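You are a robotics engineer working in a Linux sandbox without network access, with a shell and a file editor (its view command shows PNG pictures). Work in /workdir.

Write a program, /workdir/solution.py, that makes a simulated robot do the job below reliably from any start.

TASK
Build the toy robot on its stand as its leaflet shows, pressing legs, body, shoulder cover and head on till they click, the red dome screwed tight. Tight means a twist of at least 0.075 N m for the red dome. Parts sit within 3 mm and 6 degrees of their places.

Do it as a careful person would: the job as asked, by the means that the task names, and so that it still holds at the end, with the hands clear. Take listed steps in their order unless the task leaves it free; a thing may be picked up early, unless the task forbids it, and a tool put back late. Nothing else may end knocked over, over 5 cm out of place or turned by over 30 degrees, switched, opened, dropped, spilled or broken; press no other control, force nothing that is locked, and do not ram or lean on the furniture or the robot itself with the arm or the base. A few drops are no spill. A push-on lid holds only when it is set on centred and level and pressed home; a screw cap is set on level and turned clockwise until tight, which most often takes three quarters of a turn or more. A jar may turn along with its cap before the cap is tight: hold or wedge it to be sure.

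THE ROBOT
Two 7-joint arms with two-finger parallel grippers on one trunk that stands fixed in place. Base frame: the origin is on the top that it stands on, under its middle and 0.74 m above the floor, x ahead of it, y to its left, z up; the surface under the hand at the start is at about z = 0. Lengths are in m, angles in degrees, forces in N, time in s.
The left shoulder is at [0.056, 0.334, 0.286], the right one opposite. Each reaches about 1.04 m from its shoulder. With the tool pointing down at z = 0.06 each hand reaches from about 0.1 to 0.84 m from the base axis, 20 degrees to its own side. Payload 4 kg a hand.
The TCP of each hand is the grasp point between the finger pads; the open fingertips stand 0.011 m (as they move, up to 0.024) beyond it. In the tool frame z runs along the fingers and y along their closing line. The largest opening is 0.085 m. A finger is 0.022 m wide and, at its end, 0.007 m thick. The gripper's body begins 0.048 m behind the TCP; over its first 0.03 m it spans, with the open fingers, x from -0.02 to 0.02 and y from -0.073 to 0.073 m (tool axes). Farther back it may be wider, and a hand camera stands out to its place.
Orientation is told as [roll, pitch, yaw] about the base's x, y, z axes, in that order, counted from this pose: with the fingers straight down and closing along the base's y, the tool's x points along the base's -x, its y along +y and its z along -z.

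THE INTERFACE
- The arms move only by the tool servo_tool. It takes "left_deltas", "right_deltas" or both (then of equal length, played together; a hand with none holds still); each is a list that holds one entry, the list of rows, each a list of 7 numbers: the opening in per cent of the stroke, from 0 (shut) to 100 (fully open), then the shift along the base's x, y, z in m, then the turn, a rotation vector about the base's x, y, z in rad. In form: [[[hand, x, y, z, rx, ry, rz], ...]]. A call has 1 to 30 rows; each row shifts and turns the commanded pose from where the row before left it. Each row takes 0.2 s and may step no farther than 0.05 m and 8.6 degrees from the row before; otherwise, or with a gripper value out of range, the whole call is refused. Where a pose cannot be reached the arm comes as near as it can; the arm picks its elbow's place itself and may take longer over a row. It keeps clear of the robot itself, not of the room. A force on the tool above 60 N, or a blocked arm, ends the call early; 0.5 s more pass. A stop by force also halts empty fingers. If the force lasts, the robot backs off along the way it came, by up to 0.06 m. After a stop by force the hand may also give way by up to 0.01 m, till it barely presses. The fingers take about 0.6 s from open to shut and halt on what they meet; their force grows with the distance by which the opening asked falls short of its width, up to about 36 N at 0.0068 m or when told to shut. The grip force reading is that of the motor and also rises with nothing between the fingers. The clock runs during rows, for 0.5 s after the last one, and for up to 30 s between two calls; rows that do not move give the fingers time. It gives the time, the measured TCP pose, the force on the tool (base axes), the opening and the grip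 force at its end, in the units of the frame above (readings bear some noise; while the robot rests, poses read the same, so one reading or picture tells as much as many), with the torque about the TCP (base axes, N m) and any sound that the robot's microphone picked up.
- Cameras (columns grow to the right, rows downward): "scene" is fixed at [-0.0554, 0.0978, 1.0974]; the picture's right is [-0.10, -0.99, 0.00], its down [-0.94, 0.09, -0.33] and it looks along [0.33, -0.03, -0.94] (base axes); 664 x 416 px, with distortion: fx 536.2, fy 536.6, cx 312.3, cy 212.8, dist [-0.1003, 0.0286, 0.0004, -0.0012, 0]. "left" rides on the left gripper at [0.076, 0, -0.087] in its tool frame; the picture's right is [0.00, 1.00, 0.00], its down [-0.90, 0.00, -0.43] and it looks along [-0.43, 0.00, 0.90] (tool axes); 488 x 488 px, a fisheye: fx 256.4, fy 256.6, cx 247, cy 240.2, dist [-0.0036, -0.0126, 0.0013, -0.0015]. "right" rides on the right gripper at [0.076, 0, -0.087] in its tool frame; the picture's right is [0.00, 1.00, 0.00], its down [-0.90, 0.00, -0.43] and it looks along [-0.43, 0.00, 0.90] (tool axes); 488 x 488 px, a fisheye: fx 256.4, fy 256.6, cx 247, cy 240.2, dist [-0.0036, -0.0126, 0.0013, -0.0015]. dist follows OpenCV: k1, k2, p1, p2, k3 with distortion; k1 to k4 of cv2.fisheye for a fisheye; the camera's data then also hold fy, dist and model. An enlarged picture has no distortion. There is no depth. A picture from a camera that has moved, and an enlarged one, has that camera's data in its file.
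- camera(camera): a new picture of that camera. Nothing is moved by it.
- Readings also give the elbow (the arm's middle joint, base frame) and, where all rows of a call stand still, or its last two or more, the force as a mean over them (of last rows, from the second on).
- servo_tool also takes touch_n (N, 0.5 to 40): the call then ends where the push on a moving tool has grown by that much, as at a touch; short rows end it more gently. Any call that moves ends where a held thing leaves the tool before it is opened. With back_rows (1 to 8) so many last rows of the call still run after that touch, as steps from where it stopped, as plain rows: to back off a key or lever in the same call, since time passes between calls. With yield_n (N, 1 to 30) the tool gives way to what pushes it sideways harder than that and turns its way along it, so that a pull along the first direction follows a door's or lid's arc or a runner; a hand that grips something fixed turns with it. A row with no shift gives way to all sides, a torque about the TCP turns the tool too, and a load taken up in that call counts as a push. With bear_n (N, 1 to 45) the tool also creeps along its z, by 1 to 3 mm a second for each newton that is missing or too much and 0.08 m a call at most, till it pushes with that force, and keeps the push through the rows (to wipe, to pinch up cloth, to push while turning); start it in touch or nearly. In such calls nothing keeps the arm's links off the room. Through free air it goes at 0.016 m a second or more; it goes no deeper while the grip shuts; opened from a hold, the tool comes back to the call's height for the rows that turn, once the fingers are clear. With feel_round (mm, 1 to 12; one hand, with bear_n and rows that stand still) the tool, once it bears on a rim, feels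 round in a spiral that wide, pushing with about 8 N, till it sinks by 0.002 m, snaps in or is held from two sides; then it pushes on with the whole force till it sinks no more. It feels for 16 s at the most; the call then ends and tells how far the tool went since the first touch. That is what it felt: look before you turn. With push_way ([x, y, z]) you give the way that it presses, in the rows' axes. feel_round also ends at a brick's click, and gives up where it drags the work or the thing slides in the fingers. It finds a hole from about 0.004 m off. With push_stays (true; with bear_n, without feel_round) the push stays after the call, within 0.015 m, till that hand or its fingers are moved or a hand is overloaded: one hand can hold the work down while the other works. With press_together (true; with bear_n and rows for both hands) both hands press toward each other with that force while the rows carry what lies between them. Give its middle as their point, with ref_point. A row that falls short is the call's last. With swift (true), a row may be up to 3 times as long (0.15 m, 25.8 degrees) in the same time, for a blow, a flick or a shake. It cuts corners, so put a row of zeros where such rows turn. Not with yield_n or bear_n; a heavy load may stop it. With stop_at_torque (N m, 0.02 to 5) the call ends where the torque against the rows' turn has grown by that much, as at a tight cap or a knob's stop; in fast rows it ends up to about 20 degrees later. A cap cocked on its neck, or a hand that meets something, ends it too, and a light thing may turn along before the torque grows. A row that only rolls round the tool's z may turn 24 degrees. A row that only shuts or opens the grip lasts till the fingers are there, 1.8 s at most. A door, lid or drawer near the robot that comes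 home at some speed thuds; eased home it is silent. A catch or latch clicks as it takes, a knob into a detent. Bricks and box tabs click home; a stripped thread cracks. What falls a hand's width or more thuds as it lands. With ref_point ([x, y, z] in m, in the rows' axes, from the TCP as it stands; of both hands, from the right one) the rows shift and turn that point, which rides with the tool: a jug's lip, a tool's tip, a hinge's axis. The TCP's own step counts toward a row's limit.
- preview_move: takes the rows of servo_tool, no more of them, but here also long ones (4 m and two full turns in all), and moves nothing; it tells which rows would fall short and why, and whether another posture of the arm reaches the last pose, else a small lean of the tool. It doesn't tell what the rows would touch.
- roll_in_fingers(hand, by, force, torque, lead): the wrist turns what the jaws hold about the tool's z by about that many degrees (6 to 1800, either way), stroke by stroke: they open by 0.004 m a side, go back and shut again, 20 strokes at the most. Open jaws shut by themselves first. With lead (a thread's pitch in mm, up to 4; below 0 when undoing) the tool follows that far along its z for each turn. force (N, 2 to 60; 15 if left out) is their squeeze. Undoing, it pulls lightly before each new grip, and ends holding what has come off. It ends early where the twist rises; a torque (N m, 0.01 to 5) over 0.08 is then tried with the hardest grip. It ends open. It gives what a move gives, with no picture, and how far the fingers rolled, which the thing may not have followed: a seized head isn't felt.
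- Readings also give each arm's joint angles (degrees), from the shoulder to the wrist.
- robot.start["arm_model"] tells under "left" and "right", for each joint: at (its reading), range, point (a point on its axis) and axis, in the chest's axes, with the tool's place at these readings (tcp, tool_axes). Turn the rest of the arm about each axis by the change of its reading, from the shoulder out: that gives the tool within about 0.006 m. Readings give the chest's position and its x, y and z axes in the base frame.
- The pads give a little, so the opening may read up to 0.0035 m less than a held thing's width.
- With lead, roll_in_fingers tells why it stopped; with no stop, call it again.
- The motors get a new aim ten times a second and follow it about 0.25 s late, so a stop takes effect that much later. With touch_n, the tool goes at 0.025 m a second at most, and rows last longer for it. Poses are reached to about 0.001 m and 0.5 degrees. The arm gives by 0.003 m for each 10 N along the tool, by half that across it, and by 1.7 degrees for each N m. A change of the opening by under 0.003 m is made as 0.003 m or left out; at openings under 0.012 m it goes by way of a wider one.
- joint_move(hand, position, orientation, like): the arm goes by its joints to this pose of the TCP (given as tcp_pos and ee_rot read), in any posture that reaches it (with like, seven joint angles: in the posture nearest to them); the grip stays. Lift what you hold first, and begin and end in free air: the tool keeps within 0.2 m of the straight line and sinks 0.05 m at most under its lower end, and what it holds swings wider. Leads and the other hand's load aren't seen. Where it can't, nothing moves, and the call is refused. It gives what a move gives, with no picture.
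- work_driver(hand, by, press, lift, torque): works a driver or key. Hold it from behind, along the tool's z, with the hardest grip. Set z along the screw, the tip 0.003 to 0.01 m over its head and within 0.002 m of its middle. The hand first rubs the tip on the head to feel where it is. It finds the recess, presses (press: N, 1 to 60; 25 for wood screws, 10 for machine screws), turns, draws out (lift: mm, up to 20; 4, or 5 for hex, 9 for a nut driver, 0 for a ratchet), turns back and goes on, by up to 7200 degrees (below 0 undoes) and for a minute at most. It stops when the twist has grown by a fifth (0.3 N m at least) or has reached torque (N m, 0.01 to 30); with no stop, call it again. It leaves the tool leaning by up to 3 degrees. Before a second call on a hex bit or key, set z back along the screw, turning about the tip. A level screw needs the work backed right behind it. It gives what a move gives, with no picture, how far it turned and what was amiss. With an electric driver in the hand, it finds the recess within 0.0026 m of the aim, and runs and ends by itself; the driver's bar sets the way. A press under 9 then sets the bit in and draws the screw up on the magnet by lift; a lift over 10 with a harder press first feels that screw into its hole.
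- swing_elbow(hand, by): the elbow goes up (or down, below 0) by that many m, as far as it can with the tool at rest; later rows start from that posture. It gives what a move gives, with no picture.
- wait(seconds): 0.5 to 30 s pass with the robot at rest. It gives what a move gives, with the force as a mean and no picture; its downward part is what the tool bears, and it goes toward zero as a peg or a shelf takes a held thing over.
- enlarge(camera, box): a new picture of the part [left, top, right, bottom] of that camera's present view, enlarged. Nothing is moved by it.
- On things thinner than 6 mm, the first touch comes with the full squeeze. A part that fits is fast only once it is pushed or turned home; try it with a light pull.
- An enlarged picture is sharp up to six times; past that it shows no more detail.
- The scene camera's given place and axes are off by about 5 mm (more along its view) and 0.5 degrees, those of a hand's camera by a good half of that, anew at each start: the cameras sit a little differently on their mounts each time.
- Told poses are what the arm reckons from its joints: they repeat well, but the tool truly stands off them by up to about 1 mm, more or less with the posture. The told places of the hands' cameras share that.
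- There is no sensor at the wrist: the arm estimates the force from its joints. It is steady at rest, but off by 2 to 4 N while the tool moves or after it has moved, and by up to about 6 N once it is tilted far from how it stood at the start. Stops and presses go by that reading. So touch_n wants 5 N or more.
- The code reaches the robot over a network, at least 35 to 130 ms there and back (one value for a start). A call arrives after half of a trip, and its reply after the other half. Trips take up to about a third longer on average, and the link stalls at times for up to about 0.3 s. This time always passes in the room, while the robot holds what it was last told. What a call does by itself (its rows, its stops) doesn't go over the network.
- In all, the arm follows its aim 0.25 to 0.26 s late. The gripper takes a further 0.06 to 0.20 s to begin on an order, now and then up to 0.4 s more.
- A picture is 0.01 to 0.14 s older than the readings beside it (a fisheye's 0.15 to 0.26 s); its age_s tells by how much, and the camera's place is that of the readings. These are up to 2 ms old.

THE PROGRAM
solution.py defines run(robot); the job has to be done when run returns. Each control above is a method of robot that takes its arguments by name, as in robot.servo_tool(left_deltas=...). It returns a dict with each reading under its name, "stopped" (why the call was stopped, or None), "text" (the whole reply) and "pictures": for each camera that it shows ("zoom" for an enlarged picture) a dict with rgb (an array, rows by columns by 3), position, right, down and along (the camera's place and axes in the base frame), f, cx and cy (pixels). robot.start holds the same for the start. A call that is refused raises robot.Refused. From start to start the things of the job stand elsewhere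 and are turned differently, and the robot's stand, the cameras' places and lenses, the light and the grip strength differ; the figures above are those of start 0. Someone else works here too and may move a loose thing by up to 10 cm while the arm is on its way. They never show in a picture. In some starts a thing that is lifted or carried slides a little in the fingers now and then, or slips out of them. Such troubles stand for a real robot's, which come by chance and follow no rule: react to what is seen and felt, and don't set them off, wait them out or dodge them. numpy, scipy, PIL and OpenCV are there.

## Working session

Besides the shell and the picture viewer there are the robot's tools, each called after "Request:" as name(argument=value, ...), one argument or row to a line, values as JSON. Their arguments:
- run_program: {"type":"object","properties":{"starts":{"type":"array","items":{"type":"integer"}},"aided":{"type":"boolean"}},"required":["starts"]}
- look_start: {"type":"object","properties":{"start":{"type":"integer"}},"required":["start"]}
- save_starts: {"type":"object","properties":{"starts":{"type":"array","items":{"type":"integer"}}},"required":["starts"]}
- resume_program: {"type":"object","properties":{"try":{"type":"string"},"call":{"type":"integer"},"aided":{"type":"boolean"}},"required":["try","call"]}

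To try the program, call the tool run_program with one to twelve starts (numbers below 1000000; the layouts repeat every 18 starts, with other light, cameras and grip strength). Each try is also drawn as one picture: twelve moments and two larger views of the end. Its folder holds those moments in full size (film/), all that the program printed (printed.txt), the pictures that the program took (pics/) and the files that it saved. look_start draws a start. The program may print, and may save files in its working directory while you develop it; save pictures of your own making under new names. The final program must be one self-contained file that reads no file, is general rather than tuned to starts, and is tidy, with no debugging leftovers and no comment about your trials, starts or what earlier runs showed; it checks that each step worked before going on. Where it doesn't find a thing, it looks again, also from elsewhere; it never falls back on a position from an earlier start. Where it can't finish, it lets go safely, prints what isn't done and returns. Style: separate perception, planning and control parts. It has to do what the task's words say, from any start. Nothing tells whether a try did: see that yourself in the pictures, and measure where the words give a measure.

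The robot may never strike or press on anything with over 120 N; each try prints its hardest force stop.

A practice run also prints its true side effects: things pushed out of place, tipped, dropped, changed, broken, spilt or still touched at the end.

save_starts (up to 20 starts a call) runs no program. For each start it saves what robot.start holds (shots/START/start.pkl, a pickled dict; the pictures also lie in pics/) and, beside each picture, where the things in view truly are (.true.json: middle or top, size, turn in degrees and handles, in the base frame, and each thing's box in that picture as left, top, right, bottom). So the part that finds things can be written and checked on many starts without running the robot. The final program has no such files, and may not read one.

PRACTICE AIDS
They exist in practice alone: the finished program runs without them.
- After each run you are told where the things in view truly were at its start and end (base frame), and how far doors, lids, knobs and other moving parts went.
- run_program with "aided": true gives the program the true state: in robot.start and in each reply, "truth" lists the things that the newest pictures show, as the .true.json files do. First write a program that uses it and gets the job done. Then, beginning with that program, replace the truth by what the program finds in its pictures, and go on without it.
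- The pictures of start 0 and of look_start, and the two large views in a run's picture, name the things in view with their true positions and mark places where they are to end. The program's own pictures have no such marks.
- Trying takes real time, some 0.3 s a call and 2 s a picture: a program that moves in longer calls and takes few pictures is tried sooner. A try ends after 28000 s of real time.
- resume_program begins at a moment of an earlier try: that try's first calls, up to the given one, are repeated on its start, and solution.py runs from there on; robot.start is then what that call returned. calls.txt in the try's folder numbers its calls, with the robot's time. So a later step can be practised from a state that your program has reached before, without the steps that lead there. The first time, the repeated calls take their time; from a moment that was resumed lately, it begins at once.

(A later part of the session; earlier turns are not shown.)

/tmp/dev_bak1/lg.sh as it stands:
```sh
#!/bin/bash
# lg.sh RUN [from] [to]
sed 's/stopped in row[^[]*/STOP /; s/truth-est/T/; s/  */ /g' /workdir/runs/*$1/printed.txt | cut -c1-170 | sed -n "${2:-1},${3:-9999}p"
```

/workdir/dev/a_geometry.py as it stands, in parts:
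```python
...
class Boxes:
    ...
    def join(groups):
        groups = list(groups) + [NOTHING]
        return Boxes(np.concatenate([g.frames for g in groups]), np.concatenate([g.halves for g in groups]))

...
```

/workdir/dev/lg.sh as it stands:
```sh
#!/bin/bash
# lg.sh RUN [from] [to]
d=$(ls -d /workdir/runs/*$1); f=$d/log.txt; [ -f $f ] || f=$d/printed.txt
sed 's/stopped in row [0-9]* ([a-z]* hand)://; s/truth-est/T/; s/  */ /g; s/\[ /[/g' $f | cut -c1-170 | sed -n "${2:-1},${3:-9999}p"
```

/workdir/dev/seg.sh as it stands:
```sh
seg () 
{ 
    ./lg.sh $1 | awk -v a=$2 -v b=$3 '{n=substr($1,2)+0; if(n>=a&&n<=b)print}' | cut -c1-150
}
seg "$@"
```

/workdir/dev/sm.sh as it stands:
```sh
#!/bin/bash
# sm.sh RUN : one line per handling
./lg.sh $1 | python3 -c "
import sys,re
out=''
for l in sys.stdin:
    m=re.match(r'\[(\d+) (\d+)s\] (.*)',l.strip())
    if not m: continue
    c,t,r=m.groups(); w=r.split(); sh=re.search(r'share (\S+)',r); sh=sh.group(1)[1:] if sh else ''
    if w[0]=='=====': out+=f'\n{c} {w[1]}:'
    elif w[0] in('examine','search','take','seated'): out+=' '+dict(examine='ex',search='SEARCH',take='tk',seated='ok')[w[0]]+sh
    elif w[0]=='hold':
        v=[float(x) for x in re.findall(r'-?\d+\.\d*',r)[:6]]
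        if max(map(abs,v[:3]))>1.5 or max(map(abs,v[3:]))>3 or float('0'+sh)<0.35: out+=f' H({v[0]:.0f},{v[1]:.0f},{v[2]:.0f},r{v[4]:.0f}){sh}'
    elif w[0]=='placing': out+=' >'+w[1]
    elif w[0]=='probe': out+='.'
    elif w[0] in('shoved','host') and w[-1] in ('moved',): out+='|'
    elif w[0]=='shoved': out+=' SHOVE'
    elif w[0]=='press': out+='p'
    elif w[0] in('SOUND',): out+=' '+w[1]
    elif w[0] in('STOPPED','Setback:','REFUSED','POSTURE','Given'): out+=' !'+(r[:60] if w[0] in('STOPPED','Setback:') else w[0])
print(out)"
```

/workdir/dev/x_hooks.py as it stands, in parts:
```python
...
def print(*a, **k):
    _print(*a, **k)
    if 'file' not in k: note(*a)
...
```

Request:
run_program(
  starts=[3,32,35,5,6,8],
  aided=true,
)

```text
start 3: the program ran to its end; ended at 2919 s after 2037 calls; force stops 0; side effects: none; picture: runs/035_start3/film.png
truly, at the start (base frame, m): robot stand middle [0.231, 0.547, 0.009], turned -19.0 degrees; robot foot middle [0.246, 0.667, 0.021], turned 4.0 degrees; robot foot middle [0.195, 0.811, 0.018], turned -66.0 degrees; robot hip block middle [0.406, 0.668, 0.023], turned 75.0 degrees; green battery middle [0.464, 0.838, 0.025], turned -10.0 degrees; green battery middle [0.187, 0.742, 0.025], turned -101.0 degrees; robot chest panel middle [0.166, 0.887, 0.009], turned 28.0 degrees; robot arm middle [0.343, 0.258, 0.02], turned 99.0 degrees; robot arm middle [0.435, 0.434, 0.017], turned -126.0 degrees; robot collar middle [0.465, 0.178, 0.005], turned -98.0 degrees; robot antenna middle [0.41, 0.375, 0.037], turned -90.0 degrees; robot antenna middle [0.375, 0.305, 0.037], turned -90.0 degrees; robot leg middle [0.301, 0.797, 0.02], turned 23.0 degrees; robot leg middle [0.367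, 0.753, 0.02], turned 53.0 degrees; robot body middle [0.459, 0.932, 0.033], turned 41.0 degrees; robot shoulder cover middle [0.246, 0.413, 0.03], turned -136.0 degrees
truly, at the end (base frame, m): robot stand middle [0.231, 0.547, 0.009], turned -19.0 degrees; robot foot middle [0.207, 0.555, 0.024], turned -19.0 degrees; robot foot middle [0.255, 0.539, 0.024], turned -19.0 degrees; robot hip block middle [0.235, 0.555, 0.09], turned -18.0 degrees; green battery middle [0.221, 0.567, 0.145], turned 179.0 degrees; green battery middle [0.254, 0.556, 0.145], turned -168.0 degrees; robot chest panel middle [0.224, 0.522, 0.129], turned -19.0 degrees; robot arm middle [0.286, 0.538, 0.117], turned -17.0 degrees; robot arm middle [0.183, 0.572, 0.117], turned 161.0 degrees; robot collar middle [0.235, 0.554, 0.181], turned 96.0 degrees; robot antenna middle [0.256, 0.547, 0.24], turned -36.0 degrees; robot antenna middle [0.215, 0.562, 0.24], turned 92.0 degrees; robot leg middle [0.257, 0.546, 0.056], turned 71.0 degrees; robot leg middle [0.21, 0.562, 0.056], turned 71.0 degrees; robot body middle [0.234, 0.552, 0.129], turned -19.0 degrees; robot shoulder cover middle [0.235, 0.555, 0.177], turned -19.0 degrees
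Setback: the leg does not go in
END cpu 206 foot(-0,-0,0 t0 y0) foot(0,0,0 t0 y0) leg(-0,-0,0 t0 y0) leg(0,-1,0 t0 y0) hip(1,1,-0 t0 y1) body(1,1,0 t0 y0) battery(2,1,-0 t0) battery(1,1,-0 t0) panel(2,1,0 t2 y0) cover(1,1,-0 t0 y0) arm(-0,1,0 t2 y2) arm(2,0,0 t3 y0) collar(2,-0,-0 t0) antenna(2,0,-0 t0) antenna(2,1,-0 t0)

start 32: the program ran to its end; ended at 2613 s after 1690 calls; force stops 0; side effects: none; picture: runs/035_start32/film.png
truly, at the start (base frame, m): robot stand middle [0.229, -0.01, 0.009], turned -24.0 degrees; robot foot middle [0.19, 0.109, 0.021], turned 96.0 degrees; robot foot middle [0.408, 0.327, 0.012], turned -175.0 degrees; robot hip block middle [0.395, 0.164, 0.022], turned -33.0 degrees; green battery middle [0.216, 0.224, 0.034], turned -38.0 degrees; green battery middle [0.173, 0.215, 0.034], turned 95.0 degrees; robot chest panel middle [0.229, 0.337, 0.019], turned 156.0 degrees; robot arm middle [0.188, -0.284, 0.02], turned 20.0 degrees; robot arm middle [0.34, -0.422, 0.011], turned 124.0 degrees; robot collar middle [0.289, -0.15, 0.014], turned 41.0 degrees; robot antenna middle [0.36, -0.175, 0.037], turned -90.0 degrees; robot antenna middle [0.325, -0.245, 0.037], turned -90.0 degrees; robot leg middle [0.296, 0.156, 0.02], turned -178.0 degrees; robot leg middle [0.413, 0.081, 0.011], turned -65.0 degrees; robot body middle [0.337, 0.292, 0.044], turned -89.0 degrees; robot shoulder cover middle [0.198, -0.146, 0.03], turned -1.0 degrees
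truly, at the end (base frame, m): robot stand middle [0.229, -0.01, 0.009], turned -24.0 degrees; robot foot middle [0.251, -0.021, 0.024], turned -24.0 degrees; robot foot middle [0.206, 0.0, 0.024], turned -24.0 degrees; robot hip block middle [0.231, -0.003, 0.09], turned -24.0 degrees; green battery middle [0.25, -0.003, 0.145], turned -34.0 degrees; green battery middle [0.218, 0.01, 0.145], turned 63.0 degrees; robot chest panel middle [0.218, -0.035, 0.129], turned -24.0 degrees; robot arm middle [0.182, 0.018, 0.117], turned 156.0 degrees; robot arm middle [0.281, -0.025, 0.117], turned -23.0 degrees; robot collar middle [0.231, -0.003, 0.181], turned 89.0 degrees; robot antenna middle [0.25, -0.012, 0.24], turned -97.0 degrees; robot antenna middle [0.211, 0.005, 0.24], turned -173.0 degrees; robot leg middle [0.209, 0.007, 0.056], turned -23.0 degrees; robot leg middle [0.254, -0.013, 0.056], turned 66.0 degrees; robot body middle [0.23, -0.006, 0.129], turned -24.0 degrees; robot shoulder cover middle [0.231, -0.003, 0.177], turned -24.0 degrees
Setback: the arm does not go in
END cpu 191 foot(-0,-1,-0 t0 y0) foot(-0,-0,-0 t0 y0) leg(-0,-1,-0 t0 y1) leg(-1,-1,-0 t0 y0) hip(-1,-1,-0 t0 y0) body(-1,-1,-0 t0 y0) battery(-1,-0,-0 t0) battery(-1,-1,-0 t0) panel(0,-1,-0 t2 y0) cover(-1,-1,-0 t0 y0) arm(1,-2,-0 t3 y0) arm(-2,-1,-0 t2 y1) collar(-1,-1,-0 t0) antenna(-2,-1,-0 t1) antenna(-1,-2,-0 t1)

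start 35: the program ran to its end; ended at 3348 s after 2100 calls; force stops 0; side effects: none; picture: runs/035_start35/film.png
truly, at the start (base frame, m): robot stand middle [0.226, 0.021, 0.009], turned 96.0 degrees; robot foot middle [0.2, 0.145, 0.021], turned -90.0 degrees; robot foot middle [0.146, 0.201, 0.018], turned 108.0 degrees; robot hip block middle [0.323, 0.219, 0.023], turned -53.0 degrees; green battery middle [0.262, 0.279, 0.034], turned -15.0 degrees; green battery middle [0.206, 0.215, 0.034], turned -60.0 degrees; robot chest panel middle [0.236, 0.315, 0.018], turned 13.0 degrees; robot arm middle [0.248, -0.298, 0.02], turned -13.0 degrees; robot arm middle [0.262, -0.225, 0.02], turned -41.0 degrees; robot collar middle [0.342, -0.12, 0.014], turned -71.0 degrees; robot antenna middle [0.36, -0.175, 0.037], turned -90.0 degrees; robot antenna middle [0.325, -0.245, 0.037], turned -90.0 degrees; robot leg middle [0.136, 0.267, 0.012], turned -161.0 degrees; robot leg middle [0.408, 0.162, 0.011], turned -11.0 degrees; robot body middle [0.4, 0.337, 0.034], turned 126.0 degrees; robot shoulder cover middle [0.212, -0.11, 0.03], turned 111.0 degrees
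truly, at the end (base frame, m): robot stand middle [0.226, 0.021, 0.009], turned 96.0 degrees; robot foot middle [0.229, -0.004, 0.024], turned 97.0 degrees; robot foot middle [0.224, 0.045, 0.024], turned 96.0 degrees; robot hip block middle [0.218, 0.019, 0.09], turned 96.0 degrees; green battery middle [0.209, 0.035, 0.145], turned -21.0 degrees; green battery middle [0.213, 0.0, 0.145], turned -88.0 degrees; robot chest panel middle [0.252, 0.023, 0.129], turned 96.0 degrees; robot arm middle [0.224, -0.035, 0.117], turned -84.0 degrees; robot arm middle [0.212, 0.073, 0.117], turned 96.0 degrees; robot collar middle [0.219, 0.019, 0.181], turned 149.0 degrees; robot antenna middle [0.22, -0.002, 0.24], turned -119.0 degrees; robot antenna middle [0.216, 0.041, 0.24], turned 1.0 degrees; robot leg middle [0.216, 0.045, 0.056], turned 6.0 degrees; robot leg middle [0.221, -0.005, 0.056], turned 6.0 degrees; robot body middle [0.221, 0.019, 0.129], turned 96.0 degrees; robot shoulder cover middle [0.218, 0.019, 0.177], turned 96.0 degrees
Setback: the foot slipped out of the fingers
Setback: the panel slid in the fingers
Setback: the arm slid in the fingers
Setback: the arm slipped out of the fingers
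Setback: the arm slid in the fingers
Setback: the head slipped out of the fingers
Setback: the head slid in the fingers
END cpu 254 foot(-0,-0,0 t0 y1) foot(-1,-1,0 t0 y0) leg(-0,-1,0 t0 y0) leg(-0,-0,0 t0 y0) hip(-1,0,-0 t0 y0) body(-1,0,0 t0 y0) battery(-2,0,-0 t0) battery(-2,0,-0 t0) panel(-1,0,0 t2 y0) cover(-1,0,-0 t0 y0) arm(-0,-0,0 t3 y0) arm(-2,0,0 t3 y0) collar(-1,-1,-0 t0) antenna(-1,0,-0 t0) antenna(-1,-0,-0 t0)

start 5: the program ran to its end; ended at 2530 s after 1663 calls; force stops 0; side effects: none; picture: runs/035_start5/film.png
truly, at the start (base frame, m): robot stand middle [0.221, 0.546, 0.009], turned 50.0 degrees; robot foot middle [0.142, 0.704, 0.012], turned -9.0 degrees; robot foot middle [0.216, 0.769, 0.021], turned 141.0 degrees; robot hip block middle [0.41, 0.657, 0.022], turned -120.0 degrees; green battery middle [0.275, 0.793, 0.034], turned 154.0 degrees; green battery middle [0.356, 0.694, 0.034], turned 100.0 degrees; robot chest panel middle [0.185, 0.847, 0.009], turned 6.0 degrees; robot arm middle [0.413, 0.197, 0.02], turned -59.0 degrees; robot arm middle [0.4, 0.482, 0.016], turned -20.0 degrees; robot collar middle [0.384, 0.444, 0.011], turned 166.0 degrees; robot antenna middle [0.41, 0.375, 0.037], turned -90.0 degrees; robot antenna middle [0.375, 0.305, 0.037], turned -90.0 degrees; robot leg middle [0.32, 0.667, 0.02], turned -107.0 degrees; robot leg middle [0.406, 0.948, 0.014], turned 48.0 degrees; robot body middle [0.445, 0.847, 0.033], turned 153.0 degrees; robot shoulder cover middle [0.296, 0.396, 0.03], turned -2.0 degrees
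truly, at the end (base frame, m): robot stand middle [0.221, 0.546, 0.009], turned 50.0 degrees; robot foot middle [0.205, 0.527, 0.024], turned 49.0 degrees; robot foot middle [0.237, 0.565, 0.024], turned 49.0 degrees; robot hip block middle [0.215, 0.551, 0.09], turned -129.0 degrees; green battery middle [0.221, 0.569, 0.145], turned 156.0 degrees; green battery middle [0.199, 0.542, 0.145], turned -81.0 degrees; robot chest panel middle [0.242, 0.529, 0.129], turned 50.0 degrees; robot arm middle [0.181, 0.509, 0.117], turned -127.0 degrees; robot collar middle [0.216, 0.55, 0.181], turned -61.0 degrees; robot antenna middle [0.228, 0.567, 0.24], turned -129.0 degrees; robot antenna middle [0.201, 0.534, 0.24], turned -20.0 degrees; robot leg middle [0.231, 0.57, 0.056], turned 139.0 degrees; robot leg middle [0.199, 0.532, 0.056], turned 140.0 degrees; robot body middle [0.217, 0.549, 0.129], turned 50.0 degrees; robot shoulder cover middle [0.215, 0.551, 0.177], turned 50.0 degrees; robot head middle [0.215, 0.551, 0.21], turned 50.0 degrees
Setback: the fingers did not get a proper hold of the leg
END cpu 182 foot(0,0,0 t0 y-1) foot(-0,-0,0 t0 y-1) leg(-0,-0,0 t0 y-1) leg(0,-0,0 t0 y0) hip(-0,-0,-0 t0 y1) body(-0,-0,0 t0 y0) battery(0,-0,-0 t0) battery(0,-1,-0 t0) panel(0,-1,0 t2 y0) cover(-0,-0,-0 t0 y0) arm(1,-1,0 t1 y3) arm(0,1,0 t1 y4) collar(-0,-2,-0 t0) antenna(-1,0,-0 t1) antenna(-0,-0,-0 t1)

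start 6: the program ran to its end; ended at 2449 s after 1524 calls; force stops 0; side effects: none; picture: runs/035_start6/film.png
truly, at the start (base frame, m): robot stand middle [0.213, 0.104, 0.009], turned 158.0 degrees; robot foot middle [0.151, 0.232, 0.021], turned 32.0 degrees; robot foot middle [0.187, 0.304, 0.021], turned -89.0 degrees; robot hip block middle [0.348, 0.31, 0.023], turned -17.0 degrees; green battery middle [0.254, 0.368, 0.034], turned -40.0 degrees; green battery middle [0.252, 0.236, 0.034], turned 145.0 degrees; robot chest panel middle [0.21, 0.457, 0.019], turned 82.0 degrees; robot arm middle [0.26, -0.262, 0.018], turned -127.0 degrees; robot arm middle [0.373, -0.145, 0.018], turned -48.0 degrees; robot collar middle [0.147, -0.125, 0.01], turned 165.0 degrees; robot antenna middle [0.36, -0.075, 0.037], turned -90.0 degrees; robot antenna middle [0.325, -0.145, 0.037], turned -90.0 degrees; robot leg middle [0.34, 0.237, 0.02], turned 139.0 degrees; robot leg middle [0.213, 0.348, 0.02], turned -51.0 degrees; robot body middle [0.356, 0.421, 0.037], turned -32.0 degrees; robot shoulder cover middle [0.178, -0.041, 0.03], turned -67.0 degrees
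truly, at the end (base frame, m): robot stand middle [0.213, 0.104, 0.009], turned 158.0 degrees; robot foot middle [0.237, 0.095, 0.024], turned 159.0 degrees; robot foot middle [0.19, 0.113, 0.024], turned 159.0 degrees; robot hip block middle [0.211, 0.097, 0.09], turned -20.0 degrees; green battery middle [0.192, 0.096, 0.145], turned -157.0 degrees; green battery middle [0.225, 0.084, 0.145], turned 142.0 degrees; robot chest panel middle [0.223, 0.129, 0.129], turned 160.0 degrees; robot arm middle [0.16, 0.115, 0.117], turned 160.0 degrees; robot arm middle [0.262, 0.078, 0.117], turned -20.0 degrees; robot collar middle [0.211, 0.096, 0.181], turned 95.0 degrees; robot antenna middle [0.191, 0.104, 0.24], turned 145.0 degrees; robot antenna middle [0.231, 0.089, 0.24], turned 82.0 degrees; robot leg middle [0.187, 0.106, 0.056], turned -21.0 degrees; robot leg middle [0.234, 0.087, 0.056], turned -111.0 degrees; robot body middle [0.212, 0.099, 0.129], turned 160.0 degrees; robot shoulder cover middle [0.211, 0.097, 0.177], turned 159.0 degrees
END cpu 164 foot(-1,-1,0 t0 y1) foot(-0,0,0 t0 y1) leg(-0,-0,0 t0 y1) leg(-1,-0,0 t0 y1) hip(-1,-1,0 t0 y2) body(-1,0,0 t0 y2) battery(-1,0,0 t0) battery(-1,-1,0 t0) panel(0,-0,0 t2 y2) cover(-1,-1,0 t0 y1) arm(-2,2,0 t3 y2) arm(0,-2,0 t3 y2) collar(-1,0,0 t0) antenna(-1,0,0 t0) antenna(-1,-1,0 t0)

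start 8: the program ran to its end; ended at 2802 s after 1745 calls; force stops 0; side effects: none; picture: runs/035_start8/film.png
truly, at the start (base frame, m): robot stand middle [0.286, 0.49, 0.009], turned 11.0 degrees; robot foot middle [0.065, 0.651, 0.012], turned -44.0 degrees; robot foot middle [0.163, 0.711, 0.021], turned -46.0 degrees; robot hip block middle [0.395, 0.648, 0.022], turned 45.0 degrees; green battery middle [0.402, 0.812, 0.025], turned -29.0 degrees; green battery middle [0.36, 0.72, 0.034], turned -161.0 degrees; robot chest panel middle [0.119, 0.841, 0.009], turned -84.0 degrees; robot arm middle [0.321, 0.185, 0.02], turned 148.0 degrees; robot arm middle [0.264, 0.222, 0.02], turned -82.0 degrees; robot collar middle [0.389, 0.258, 0.014], turned -137.0 degrees; robot antenna middle [0.36, 0.326, 0.037], turned -89.0 degrees; robot antenna middle [0.327, 0.255, 0.037], turned -89.0 degrees; robot leg middle [0.31, 0.603, 0.014], turned -90.0 degrees; robot leg middle [0.263, 0.735, 0.02], turned 40.0 degrees; robot body middle [0.331, 0.846, 0.037], turned 120.0 degrees; robot shoulder cover middle [0.139, 0.501, 0.021], turned -110.0 degrees
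truly, at the end (base frame, m): robot stand middle [0.287, 0.49, 0.009], turned 11.0 degrees; robot foot middle [0.262, 0.485, 0.024], turned 11.0 degrees; robot foot middle [0.311, 0.494, 0.024], turned 11.0 degrees; robot hip block middle [0.284, 0.497, 0.09], turned -168.0 degrees; green battery middle [0.265, 0.5, 0.145], turned 15.0 degrees; green battery middle [0.3, 0.507, 0.145], turned 18.0 degrees; robot chest panel middle [0.292, 0.463, 0.129], turned 12.0 degrees; robot arm middle [0.337, 0.508, 0.117], turned 12.0 degrees; robot arm middle [0.231, 0.486, 0.117], turned -168.0 degrees; robot collar middle [0.285, 0.497, 0.181], turned 134.0 degrees; robot antenna middle [0.264, 0.493, 0.24], turned 40.0 degrees; robot antenna middle [0.306, 0.501, 0.24], turned -66.0 degrees; robot leg middle [0.309, 0.502, 0.056], turned 11.0 degrees; robot leg middle [0.26, 0.493, 0.056], turned 101.0 degrees; robot body middle [0.285, 0.494, 0.129], turned 12.0 degrees; robot shoulder cover middle [0.284, 0.497, 0.177], turned 12.0 degrees
END cpu 204 foot(-0,-0,-0 t0 y0) foot(-1,-1,-0 t0 y0) leg(-1,-0,-0 t0 y0) leg(-1,0,-0 t0 y0) hip(-2,-1,-0 t0 y1) body(-1,-1,-0 t0 y1) battery(-2,-1,-0 t0) battery(-1,-1,-0 t0) panel(-0,-1,-0 t2 y1) cover(-2,-1,-0 t0 y1) arm(-3,0,-0 t3 y1) arm(-1,-1,-0 t3 y1) collar(-1,-1,-0 t0) antenna(-0,-1,-0 t1) antenna(-1,-1,-0 t1)
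```

```bash
cd /workdir/dev; for r in 3 32 35 5 6 8; do echo "== $r"; ./sm.sh 035_start$r | grep -E '\.\.\.|!|SEARCH|H\(|SHOVE|thud|pp' | cut -c1-220; done
```

```text
== 3
287 leg: ex.72 tk.72 >foot............ >table !Setback: the leg does not go in
595 leg: ex.75 tk.72 >foot... snapp ok.71
689 leg: ex.56 tk.68 >foot. snapp ok.72
858 body: ex.73 tk.70 >hip. snapp ok.77
1095 panel: ex.67 tk.76 >body H(2,-0,1,r-0).94. ok.79
1157 cover: ex.68 tk.75 >body. snapp ok.68
1476 arm: ex.65 tk.65 >body....p ok.64
1578 collar: ex.63 tk.60 H(-0,-1,-0,r-0).21 >cover. ok.65
1636 head: ex.71 tk.71 >cover. snapp ok.73
1749 dome: ex.61 tk.64 H(0,-0,0,r0).34 >head. !STOPPED the twist at the wrist rose to the torque asked for  !STOPPED the twist at the wrist rose to the torque asked for  ok.66 tk.72
1848 antenna: ex.09 SEARCH.51 ex.62 tk.59 >head. ok.58
1927 antenna: ex.63 tk.61 >head H(-0,2,-0,r-0).86. ok.66
== 32
131 foot: ex.70 tk.60 H(-0,1,0,r0).33 >stand H(1,-2,0,r1).92. ok.68
253 leg: ex.69 tk.74 >foot. snapp ok.78
319 leg: ex.68 tk.72 >foot. snapp ok.68
444 body: ex.68 tk.70 >hip. snapp ok.72
628 panel: ex.77 tk.51 !REFUSED >table
742 cover: ex.65 tk.67 >body. snapp ok.69
900 arm: ex.67 tk.63 >body H(-0,-0,-0,r0).26.| H(-0,0,-0,r0).27.| H(-0,0,-0,r0).26.| >table !Setback: the arm does not go in
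1295 head: ex.69 tk.67 >cover. snapp ok.71
1405 dome: ex.56 tk.63 >head. !STOPPED the twist at the wrist rose to the torque asked for  !STOPPED the twist at the wrist rose to the torque asked for  ok.66 tk.76
1556 antenna: ex.63 tk.66 >head... ok.66
== 35
186 foot: ex.76 tk.72 !STOPPED the held thing left the tool; the commanded pose is  !Setback: the foot slipped out of the fingers
235 foot: SEARCH.66 ex.71 tk.62 >stand. ok.63
347 leg: ex.73 tk.72 >foot.. snapp ok.77
423 leg: ex.72 tk.69 !REFUSED >foot H(3,0,2,r2).94. snapp ok.74
613 body: ex.62 tk.66 >hip. snapp ok.72
808 panel: ex.72 tk.47 H(0,1,0,r-0).25 >table
844 panel: ex.78 tk.73 >body H(1,-0,8,r-1).98 !REFUSED >table !Setback: the panel slid in the fingers
898 panel: ex.75 tk.73 !REFUSED >body. ok.80
967 cover: ex.68 tk.62 >body. snapp ok.65
1075 arm: ex.66 tk.67 >post H(-2,0,2,r-4).86 >table !Setback: the arm slid in the fingers
1123 arm: ex.60 tk.65 >post thud !STOPPED the held thing left the tool; the commanded pose is  !Setback: the arm slipped out of the fingers
1174 arm: ex.09 SEARCH.43 ex.59 tk.62 >table H(1,-0,1,r5).87 >table !Setback: the arm slid in the fingers
1305 arm: ex.69 tk.64 >table H(0,-2,-0,r0).85
1559 head: ex.61 tk.64 !STOPPED stopped (left hand): the held thing left the tool; t !Setback: the head slipped out of the fingers
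1622 head: SEARCH.65 ex.58 tk.57 >table
1678 head: ex.62 tk.72 >cover H(0,-1,14,r0).88 >table H(-1,1,3,r-1).85 !Setback: the head slid in the fingers
1724 head: ex.62 tk.68 >cover. snapp ok.72
1786 dome: ex.59 tk.62 H(-0,1,-0,r0).16 !REFUSED >table
1836 dome: ex.63 tk.68 >head. !STOPPED the twist at the wrist rose to the torque asked for  !STOPPED the twist at the wrist rose to the torque asked for  ok.66 tk.72
== 5
250 leg: ex.62 tk.65 >foot... snapp ok.73
346 leg: ex.60 tk.72 !Setback: the fingers did not get a proper hold of the leg
374 leg: ex.62 tk.73 >foot. snapp ok.74
549 body: ex.69 tk.73 >hip. snapp ok.73
688 battery: ex.57 tk.69 >body H(-0,-2,-0,r-0).94. ok.73
845 cover: ex.69 tk.66 >body.. snapp ok.63
980 arm: ex.64 tk.61 >body H(-1,2,-0,r-0).86... ok.69
1121 arm: ex.57 tk.64 H(-0,-2,-0,r0).38 >body H(-0,2,-0,r2).81 H(-0,0,-0,r0).30.| H(0,0,-0,r0).30. ok.63
1268 head: ex.61 tk.70 >cover... snapp ok.72
1402 dome: ex.60 tk.65 >head. !STOPPED the twist at the wrist rose to the torque asked for  !STOPPED the twist at the wrist rose to the torque asked for  ok.67 tk.71
== 6
275 leg: ex.69 tk.76 >foot. snapp ok.74
341 leg: ex.70 tk.66 >foot. snapp ok.73
463 body: ex.62 tk.71 !REFUSED !REFUSED !REFUSED >hip. snapp ok.77
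542 battery: ex.69 tk.70 !REFUSED >body. ok.73
674 panel: ex.54 tk.52 H(0,1,0,r-0).32 !REFUSED >body. ok.76
744 cover: ex.72 tk.71 >body H(0,2,0,r0).95. snapp ok.69
960 arm: ex.63 tk.66 >table H(-0,-2,-0,r-0).88
999 arm: ex.66 tk.64 !REFUSED >post.
1186 head: ex.70 tk.61 >cover. snapp ok.66
1254 dome: ex.55 tk.61 H(-0,1,-0,r0).20 >head. !STOPPED the twist at the wrist rose to the torque asked for  !STOPPED the twist at the wrist rose to the torque asked for  ok.69 tk.70
1350 antenna: ex.58 tk.59 >head H(0,-2,0,r0).91. ok.59
1408 antenna: ex.50 tk.63 >head H(0,2,0,r-0).89. ok.66
== 8
379 leg: ex.70 tk.71 >foot. snapp ok.74
443 leg: ex.69 tk.74 !REFUSED >foot. snapp ok.77
577 body: ex.69 tk.76 >hip. snapp ok.77
767 panel: ex.74 tk.80 !REFUSED >body H(0,-2,0,r-0).97. ok.80
843 cover: ex.67 tk.76 >body. snapp ok.70
1025 arm: ex.63 tk.64 >body H(0,-0,0,r0).28. ok.66
1088 arm: ex.66 SHOVE
1322 head: ex.62 tk.69 >cover. snapp ok.67
1436 dome: ex.57 tk.64 >head. !STOPPED the twist at the wrist rose to the torque asked for  !STOPPED the twist at the wrist rose to the torque asked for  ok.66 tk.72
1532 antenna: ex.64 tk.60 >head... ok.55
1617 antenna: ex.60 tk.64 !REFUSED !REFUSED !REFUSED >head. ok.67
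```

View /workdir/runs/035_start35/film.png

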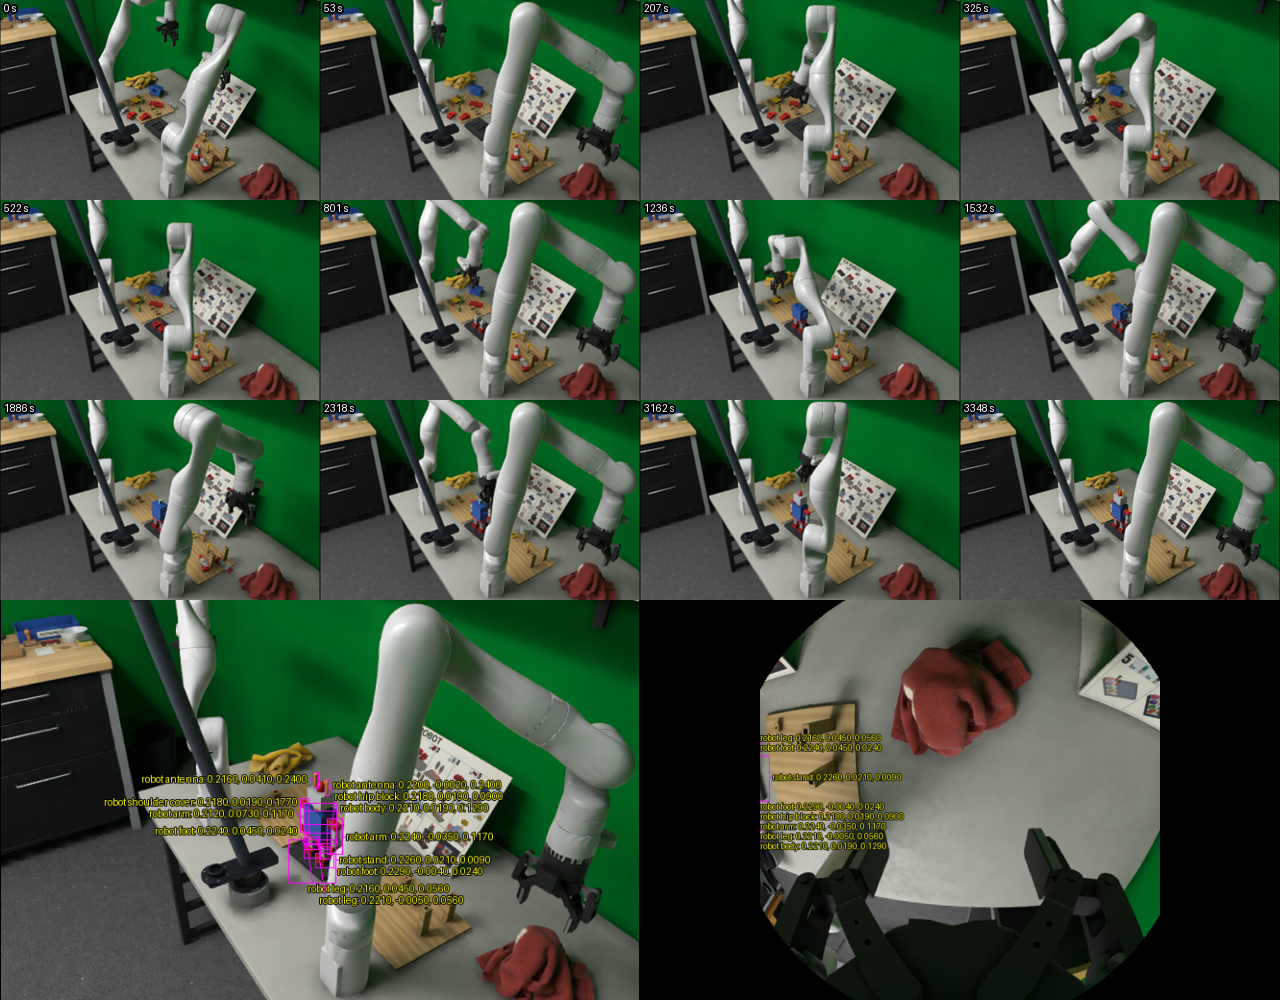

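```bash
cd /workdir/dev; ./seg.sh 035_start3 287 520 | grep -v "follow\|backed" | head -50; ./seg.sh 035_start32 900 1010 | head -50
```

```text
[287 410s] ===== leg cpu 44
[294 424s] examine leg 24 2 [-0.43 0.9 0.27] [-179.98 1.97 0.07] share 0.72 T [-0.04 -0.65 -0.27] tilt 90 yaw -1.0
[305 445s] take leg 25 3 [-0.33 -0.35 -0.09] [0.16 0.08 0.13] share 0.72 T [0.29 -0.3 -0.18] tilt 90 yaw -1.0 left tilt 30 w 22
[310 452s] gripped 0.0213 0.022 [-0.91 -0.21 -0.36] [0.17 0.13 0.07]
[312 452s] hold leg 26 [-0.12 -0.18 -0.11] [0. 0. -0.] share 0.69 T [0.44 -0.78 -0.11] tilt 90 yaw -120.0
[315 463s] placing foot [210.63 563.35 25.64] drop 0 tilt 60
[317 464s] hold leg 27 [-0.49 0.83 -0.34] [0. -0. 0.] share 0.85 T [-0.84 -0.18 -0.1 ] tilt 0 yaw 71.0
[325 470s] host foot 28 2 [0.03 0.6 -0.48] [-0.58 0.13 -0.23] share 0.66 T [-1. -1.49 -0.11] tilt 0 yaw -19.0
[331 474s] hold leg 29 [1.07 -0.17 0.73] [0.05 -0.32 -0.03] share 0.92 T [-0.85 0.26 -1.02] tilt 1 yaw 71.0
[331 474s] host foot 30 3 [0.03 0.02 0.06] [-0.02 -0.01 -0.02] share 0.67 T [-1.03 -1.51 -0.16] tilt 0 yaw -19.0
[335 479s] probe [-0. -0.] [0.3 -0.07 11.47] entry 11.0 shown 0.69
[347 485s] hold leg 31 [0.04 -0.12 0.01] [0. -0. -0.] share 0.84 T [-0.66 -0.33 -0.5 ] tilt 1 yaw 70.0
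[351 489s] probe [-0.4 -0.8] [-0.9 -1.37 10.17] entry 11.0 shown 0.69
[363 496s] hold leg 32 [-0. 0. 0.] [0. 0. 0.] share 0.83 T [-0.88 0.31 -0.72] tilt 1 yaw 70.0
[367 500s] probe [0.2 0.8] [0.1 0.93 11.67] entry 11.0 shown 0.69
[379 506s] hold leg 33 [-0.23 0.03 -0.17] [0. -0. -0.] share 0.88 T [-0.93 -0.35 -0.73] tilt 1 yaw 70.0
[383 511s] probe [-0.8 0.2] [-0.5 0.33 11.27] entry 11.0 shown 0.69
[395 517s] hold leg 34 [-0. -0. -0.] [0. 0. 0.] share 0.83 T [-0.31 -0.24 -0.68] tilt 1 yaw 71.0
[404 525s] host foot 35 2 [-0.3 -0.06 -0.27] [-0.11 -0.04 0.35] share 0.68 T [-0.73 -1.45 0.1 ] tilt 0 yaw -19.0
[410 528s] hold leg 36 [-0.09 -0.02 -0.06] [0. 0. -0.] share 0.94 T [-0.31 -0.03 -0.62] tilt 1 yaw 71.0
[410 528s] host foot 37 3 [0.06 0.04 0.17] [-0.14 0.05 -0.07] share 0.68 T [-0.79 -1.5 -0.07] tilt 0 yaw -19.0
[414 534s] probe [0.2 -1. ] [-0.04 -0.94 11.5 ] entry 11.0 shown 0.68
[426 540s] hold leg 38 [-0.21 -0.17 -0.17] [0.07 -0.1 -0.11] share 0.83 T [0.01 -0.38 -0.98] tilt 1 yaw 70.0
[430 544s] probe [0.8 0.8] [0.96 0.66 11.5 ] entry 11.0 shown 0.68
[442 551s] hold leg 39 [-0.08 0.23 -0.08] [0.09 -0.01 -0.06] share 0.83 T [-0.42 0.42 -1.2 ] tilt 1 yaw 71.0
[446 556s] probe [0.4 1.8] [0.56 1.66 11.8 ] entry 11.0 shown 0.68
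[458 562s] hold leg 40 [-0.06 -0.03 -0.06] [0.13 -0.09 -0.11] share 0.85 T [-1.03 0.23 -0.76] tilt 1 yaw 71.0
[462 567s] probe [0.8 -0.4] [0.56 -0.24 11.7 ] entry 11.0 shown 0.68
[474 573s] hold leg 41 [-0.09 -0.08 -0.07] [0. -0. -0.] share 0.87 T [-0.09 -0.2 -1.06] tilt 1 yaw 71.0
[483 580s] host foot 42 2 [0.06 0.39 0.01] [0.22 -0.05 -0.01] share 0.67 T [-0.84 -1.89 -0.08] tilt 0 yaw -19.0
[489 584s] hold leg 43 [0.01 0.12 -0.01] [0.11 0.03 -0.13] share 0.93 T [-0.82 0.08 -0.94] tilt 1 yaw 71.0
[489 584s] host foot 44 3 [-0. -0.02 0.02] [-0.05 0.04 -0.13] share 0.67 T [-0.84 -1.87 -0.1 ] tilt 0 yaw -19.0
[493 589s] probe [-0.8 -0.4] [-0.1 0.2 11.46] entry 11.0 shown 0.69
[505 595s] hold leg 45 [-0.16 -0.21 -0.13] [0. -0. -0.] share 0.86 T [-0.11 0.29 -0.22] tilt 1 yaw 71.0
[509 600s] probe [-0.2 -1.8] [-0.3 -1.8 10.26] entry 11.0 shown 0.69
[900 1345s] ===== arm cpu 110
[907 1361s] examine arm 102 2 [-1.38 0.57 0.09] [0.77 -0.22 -0.09] share 0.67 T [0.4 -0.39 -0.18] tilt 1 yaw -90.0
[921 1386s] take arm 103 3 [1.36 -0.75 0.41] [-0.36 0.5 0.18] share 0.63 T [-0.95 0.37 -0.59] tilt 1 yaw -90.0 left tilt 14 w 20
[926 1393s] gripped 0.0199 0.02 [0.43 0.65 0.34] [0.16 0.19 -0.18]
[928 1394s] hold arm 104 [0. 0.45 -0. ] [-0.01 -0. 0. ] share 0.39 T [-0.85 0.37 -0.58] tilt 1 yaw -90.0
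[931 1404s] placing body [175.48 21.57 72.6 ] drop 0 tilt 15
[933 1406s] follow 49 0.89 []
[933 1406s] hold arm 105 [0.8 0.45 0.38] [0.71 1.08 0.01] share 0.89 T [-0.42 0.13 -0.04] tilt 1 yaw 156.0
[941 1412s] host body 106 2 [1.23 -0.06 -0.11] [-0.33 -0.1 0.65] share 0.41 T [-1.46 1.35 -0.65] tilt 0 yaw -23.0
[944 1416s] follow 170 0.26 [0.41 0.18 0.2 0.41 0.32 0.33 0.25 0.43 0.26 0.45]
[944 1416s] hold arm 107 [-0. -0. -0.] [0. 0. 0.] share 0.26 T [-0.12 0.28 0.08] tilt 2 yaw 157.0
[944 1416s] host body 108 3 [0. 0.01 0. ] [-0.02 -0.03 0.01] share 0.41 T [-1.47 1.35 -0.65] tilt 0 yaw -23.0
[948 1421s] probe [-0. -0.] [-0.36 0.13 12.83] entry 14.0 shown 0.00
[954 1425s] backed off 0 0
[955 1425s] host moved
[964 1433s] host body 109 2 [0.26 -0.13 0.58] [-0.07 0.03 0.21] share 0.40 T [-0.73 1.48 -1.23] tilt 0 yaw -23.0
[967 1437s] follow 170 0.27 [0.48 0.24 0.48 0.21 0.41 0.17 0.49 0.3 0.28 0.49]
[967 1437s] hold arm 110 [-0. 0. -0.] [0. 0. 0.] share 0.27 T [-0.2 0.43 0.2 ] tilt 1 yaw 157.0
[967 1437s] host body 111 3 [0. 0. 0.05] [-0.01 -0.03 0. ] share 0.40 T [-0.73 1.48 -1.27] tilt 0 yaw -23.0
[971 1442s] probe [0.8 -0.4] [0.46 -0.1 12.43] entry 14.0 shown 0.00
[977 1446s] backed off 0 0
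[978 1447s] host moved
[987 1454s] host body 112 2 [0.38 -0.41 -0.35] [0.12 0.07 0.46] share 0.40 T [-1.11 1.89 -0.92] tilt 0 yaw -23.0
[990 1458s] follow 170 0.26 [0.43 0.45 0.44 0.44 0.47 0.38 0.39 0.31 0.52 0.24]
[990 1458s] hold arm 113 [-0.23 0.2 -0.1 ] [0. 0. 0.] share 0.26 T [0.31 0.49 0.66] tilt 1 yaw 158.0
[990 1458s] host body 114 3 [-0. 0. -0.04] [0.01 0.04 0. ] share 0.39 T [-0.11 0.88 -0.88] tilt 0 yaw -23.0
[994 1464s] probe [-1. 0.4] [-0.8 -0.09 12.46] entry 14.0 shown 0.00
[1000 1467s] backed off 0 0
[1001 1468s] host moved
[1007 1480s] placing table [373.13 -58.03 0.13] drop 0 tilt 15
[1009 1481s] follow 170 0.88 []
[1009 1481s] hold arm 115 [0.5 -0.35 0.21] [0.19 0.12 0.1 ] share 0.88 T [0.19 -0.2 0.31] tilt 1 yaw 120.0
```

```bash
cd /workdir/runs; cat > /tmp/pr.py <<'EOF'
import sys,re,glob,collections,numpy as np
import cv2
D=collections.defaultdict(list); first=collections.defaultdict(list)
for f in sorted(glob.glob('/workdir/runs/0[2-9]*/log.txt')):
    seq=[]; kind=''
    for l in list(open(f))+['[0 0s] ===== end']:
        if '=====' in l or 'placing' in l:
            if seq and seq[-1][4]<-3:
                s=np.array(seq); first[kind].append(s[-1,2:4])
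                for r in s[:-1]: D[kind].append((r[2]-s[-1,2],r[3]-s[-1,3],r[4],r[4]-s[:-1,4].max(),len(s)-1))
            seq=[]
            if '=====' in l: kind0=l.split()[3]
            kind=kind0+('>'+l.split()[3] if 'placing' in l else '')
        if ' probe ' in l:
            v=[float(x) for x in re.findall(r'-?\d+\.\d*',l.split('probe')[1])]
            seq.append((v[0],v[1],v[2],v[3],v[4]-v[5]))
for k,a in D.items():
    a=np.array(a); d=np.hypot(a[:,0],a[:,1]); o=np.argsort(d)
    print(k,len(first[k]),'rms hole',np.sqrt((np.array(first[k])**2).sum(1).mean()).round(2),' '.join(f'{d[i]:.1f}:{a[i,2]:+.1f}' for i in o))
EOF
python3 /tmp/pr.py
```

```text
foot>stand 28 rms hole 0.5 0.8:-0.8 0.9:-1.2 1.1:-1.2 1.3:-0.7
arm>post 23 rms hole 0.79 0.1:+0.6 1.0:-0.6 1.1:-0.4 1.5:-0.4 1.6:+2.4 1.6:+0.5 1.9:-0.6 2.0:+0.5 2.1:+2.1 2.6:+1.8
arm>body 21 rms hole 0.6 0.3:-0.8 0.3:-1.1 0.4:-1.2 0.4:-0.1 0.6:-0.9 0.8:-0.8 0.9:-0.3 0.9:-1.3 1.0:-0.3 1.1:-0.3 1.1:-0.8 1.2:-0.8 1.2:+0.8 1.3:-1.1 1.3:-2.9 1.3:-0.9 1.4:+0.1 1.5:+0.6 1.5:-0.8 1.5:+1.0 1.6:+0.7 1.7:-0.7 1.8:-0.7 2.4:-0.7
leg>foot 28 rms hole 0.59 0.7:-0.7 0.8:-1.0 0.9:+4.1 1.3:-0.7 1.4:-0.6 1.5:-0.4 2.4:-0.1
antenna>head 18 rms hole 0.77 0.5:-0.2 0.8:-1.4 1.1:-0.7 1.1:-0.6 2.0:+0.2 2.4:-0.2
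body>hip 17 rms hole 0.78 0.9:-1.7
cover>body 11 rms hole 0.74 0.7:+3.9 0.7:+4.8 0.8:+4.8 1.3:+0.7 1.4:+3.4 1.5:+4.2 2.2:+4.6 2.3:+4.1 2.5:+4.8 3.1:+4.3 3.9:+4.8
head>cover 9 rms hole 0.62 0.5:-2.5 1.1:-2.9 1.7:-2.0
panel>body 13 rms hole 0.71 0.9:-0.9 1.3:+0.4 1.4:+0.2 1.6:-0.5
```

```bash
cd /workdir/dev; python3 dv.py 035_start32 104,105,107,115 4 380
```

```text
(no output)
```

View /workdir/pics/m.png

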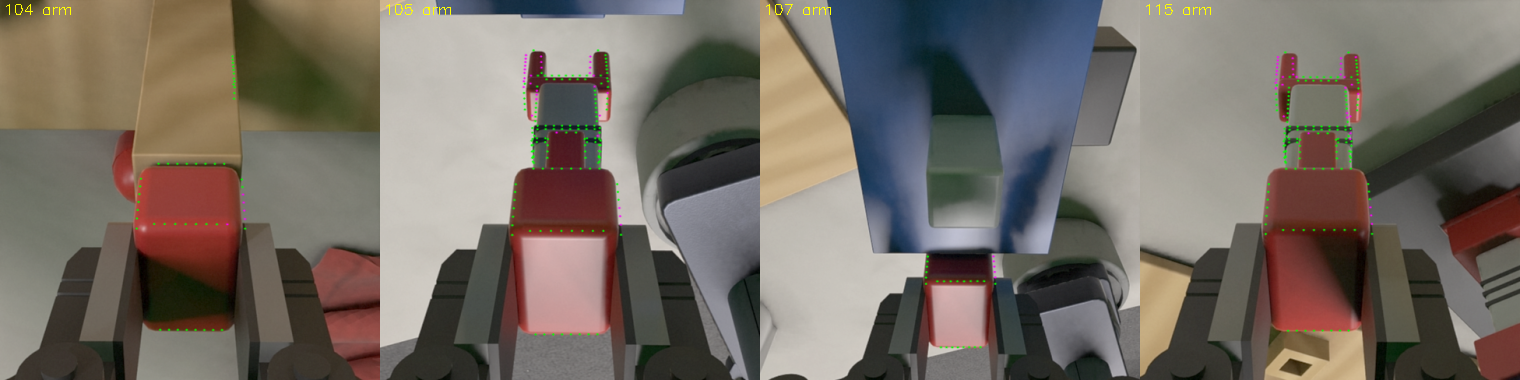

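```bash
cd /workdir/dev; ./seg.sh 035_start5 346 380; grep -h REFUSED /workdir/runs/035*/log.txt | cut -c1-260 | head -12;  grep -h -c "trace" /workdir/runs/035*/log.txt; ./seg.sh 035_start8 1088 1200 | head -20
```

```text
[346 496s] seated leg 28 3 [-0.53 -0.25 0.35] [-0.47 -0.46 0.46] share 0.73 T [0.91 0.21 -0.54] tilt 0 yaw 140.0
[346 496s] ===== leg cpu 45
[355 518s] examine leg 29 2 [-0.77 -0.99 -0.93] [-134.08 119.87 1.84] share 0.60 T [0.45 0.7 0.43] tilt 90 yaw 48.0
[367 534s] take leg 30 3 [0.45 0.08 1.31] [0.41 -1.27 0.33] share 0.72 T [-0. 0.62 -0.88] tilt 90 yaw 48.0 left tilt 2 w 62
[372 542s] gripped 0.052 0.062 [1.42 0.07 -4.01] [0.29 0.3 0.28]
[374 545s] Setback: the fingers did not get a proper hold of the leg
[374 545s] ===== leg cpu 48
[654 958s] REFUSED [ 69.  67.   0.  30. -12.  86. -92.] [ 74.  52.  -1.  58.  13.  59. 130.] [0.3  0.31 0.13] it found no way there; nothing moved
[457 713s] REFUSED [  27.   35.   39.  140.  -29.   59. -159.] [ 38.  24.  -1. 105. -30.  86. -34.] [0.17 0.04 0.25] it found no way there; nothing moved
[878 1340s] REFUSED [ 83.  11.  -3. 114.  38.  56.  76.] [  71.   46.    0.   67.   45.  110. -132.] [ 0.39 -0.    0.31] it found no way there; nothing moved
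[928 1433s] REFUSED [  74.   44.    8.   64.   42.  110. -125.] [ 85.  12.  -1. 116.  38.  54.  75.] [0.24 0.02 0.24] it found no way there; nothing moved
[1815 2834s] REFUSED [  65.   48.    2.   43.   -7.   82. -146.] [ 62.  63.  -0.  48.  10.  57. 144.] [ 0.44 -0.3   0.07] it found no way there; nothing moved
[497 764s] REFUSED [  63.   57.  -19.   83.  134.   30. -132.] [ 42.  16. -36. 131.  67.  14. 110.] [0.2  0.07 0.17] it found no way there; nothing moved
[497 764s] REFUSED [  63.   57.  -19.   83.  134.   30. -132.] [ 42.  16. -36. 131.  67.  14. 110.] [0.2  0.07 0.17] it found no way there; nothing moved
[499 773s] REFUSED [ 47.  49. -38.  46.  18.  75.  -8.] [ 42.  16. -36. 131.  67.  14. 110.] [0.2  0.07 0.17] it found no way there; nothing moved
[570 876s] REFUSED [  69.   57.    3.   35.  -15.   79. -124.] [ 82.  16.  -1.  88.  15.  73. 101.] [0.19 0.1  0.32] it found no way there; nothing moved
[705 1084s] REFUSED [  15.   51.   40.  104.    2.   89. -143.] [ 74.  17.  -0. 109.  18.  79.  30.] [0.22 0.11 0.23] it found no way there; nothing moved
[1027 1591s] REFUSED [  65.   56.   20.   79.   21.   96. -145.] [76. 41. -1. 80. 37. 57. 83.] [ 0.34 -0.2   0.17] it found no way there; nothing moved
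[470 714s] REFUSED [-90.  25. -18. 132. -93.   9. 125.] [-78.  -1.  -2. 106. -21.  52.  44.] [0.25 0.72 0.36] it found no way there; nothing moved
0
14
42
0
31
43
[1088 1650s] seated arm 111 3 [0.94 0.28 -0.37] [0.55 -2.34 0.53] share 0.66 T [-0.59 0.07 -0.3 ] tilt 3 yaw -169.0
[1088 1650s] ===== arm cpu 134
[1097 1670s] examine arm 112 2 [-0.15 -0.31 0.1 ] [0.02 -0.05 -0.11] share 0.66 T [0.51 0.36 0.18] tilt 92 yaw 148.0
[1110 1701s] shoved [24. 0. 0.] [20.78 0.61 -0.18]
[1111 1703s] ===== arm cpu 140
[1119 1715s] examine arm 113 2 [-5.33 -2.04 -0.62] [0.23 -0.98 5.29] share 0.54 T [0.27 -0.62 0.81] tilt 92 yaw 153.0
[1135 1748s] take arm 114 3 [-0.63 -2.18 2.01] [-1.08 0.79 -0.2 ] share 0.62 T [0.9 1.56 -1.2 ] tilt 92 yaw 153.0 left tilt 44 w 12
[1140 1755s] gripped 0.0121 0.012 [-0.07 0.08 -0.38] [-0.24 0.17 0.03]
[1142 1756s] hold arm 115 [-0.13 -0.45 -0.03] [0.01 -0. -0.01] share 0.68 T [1.09 1.62 -1.16] tilt 92 yaw 153.0
[1146 1769s] placing table [206.84 915.14 12.5 ] drop 0 tilt 43
[1148 1770s] follow 186 0.86 []
[1148 1770s] hold arm 116 [1.04 -0.55 0.44] [-0. 0.01 -0. ] share 0.86 T [-0.84 0.23 -1.49] tilt 91 yaw -90.0
[1151 1773s] follow 186 0.89 []
[1151 1773s] hold arm 117 [0.31 0.44 0.13] [-0.4 0.61 -0.01] share 0.89 T [-0.47 0.82 -1.63] tilt 91 yaw -89.0
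[1153 1777s] put down [-0.15 0.89 1.23] [-1.9 0.6 1. ]
[1155 1780s] ===== arm cpu 148
[1162 1797s] examine arm 118 2 [-0.89 0.35 0.31] [-0.3 0.16 0.59] share 0.68 T [1.03 0.5 -0.55] tilt 92 yaw -89.0
[1174 1815s] take arm 119 3 [-0.65 -0.23 -0.46] [0.29 -0.04 0.05] share 0.69 T [1.69 0.74 -0.09] tilt 92 yaw -89.0 left tilt 61 w 34
[1179 1824s] gripped 0.0341 0.034 [0.14 0.08 0.16] [-0.18 -0.07 0.27]
[1181 1825s] hold arm 120 [0.52 0.33 0.25] [0.02 0. -0.01] share 0.67 T [1.31 1.35 -0.43] tilt 92 yaw -89.0
```

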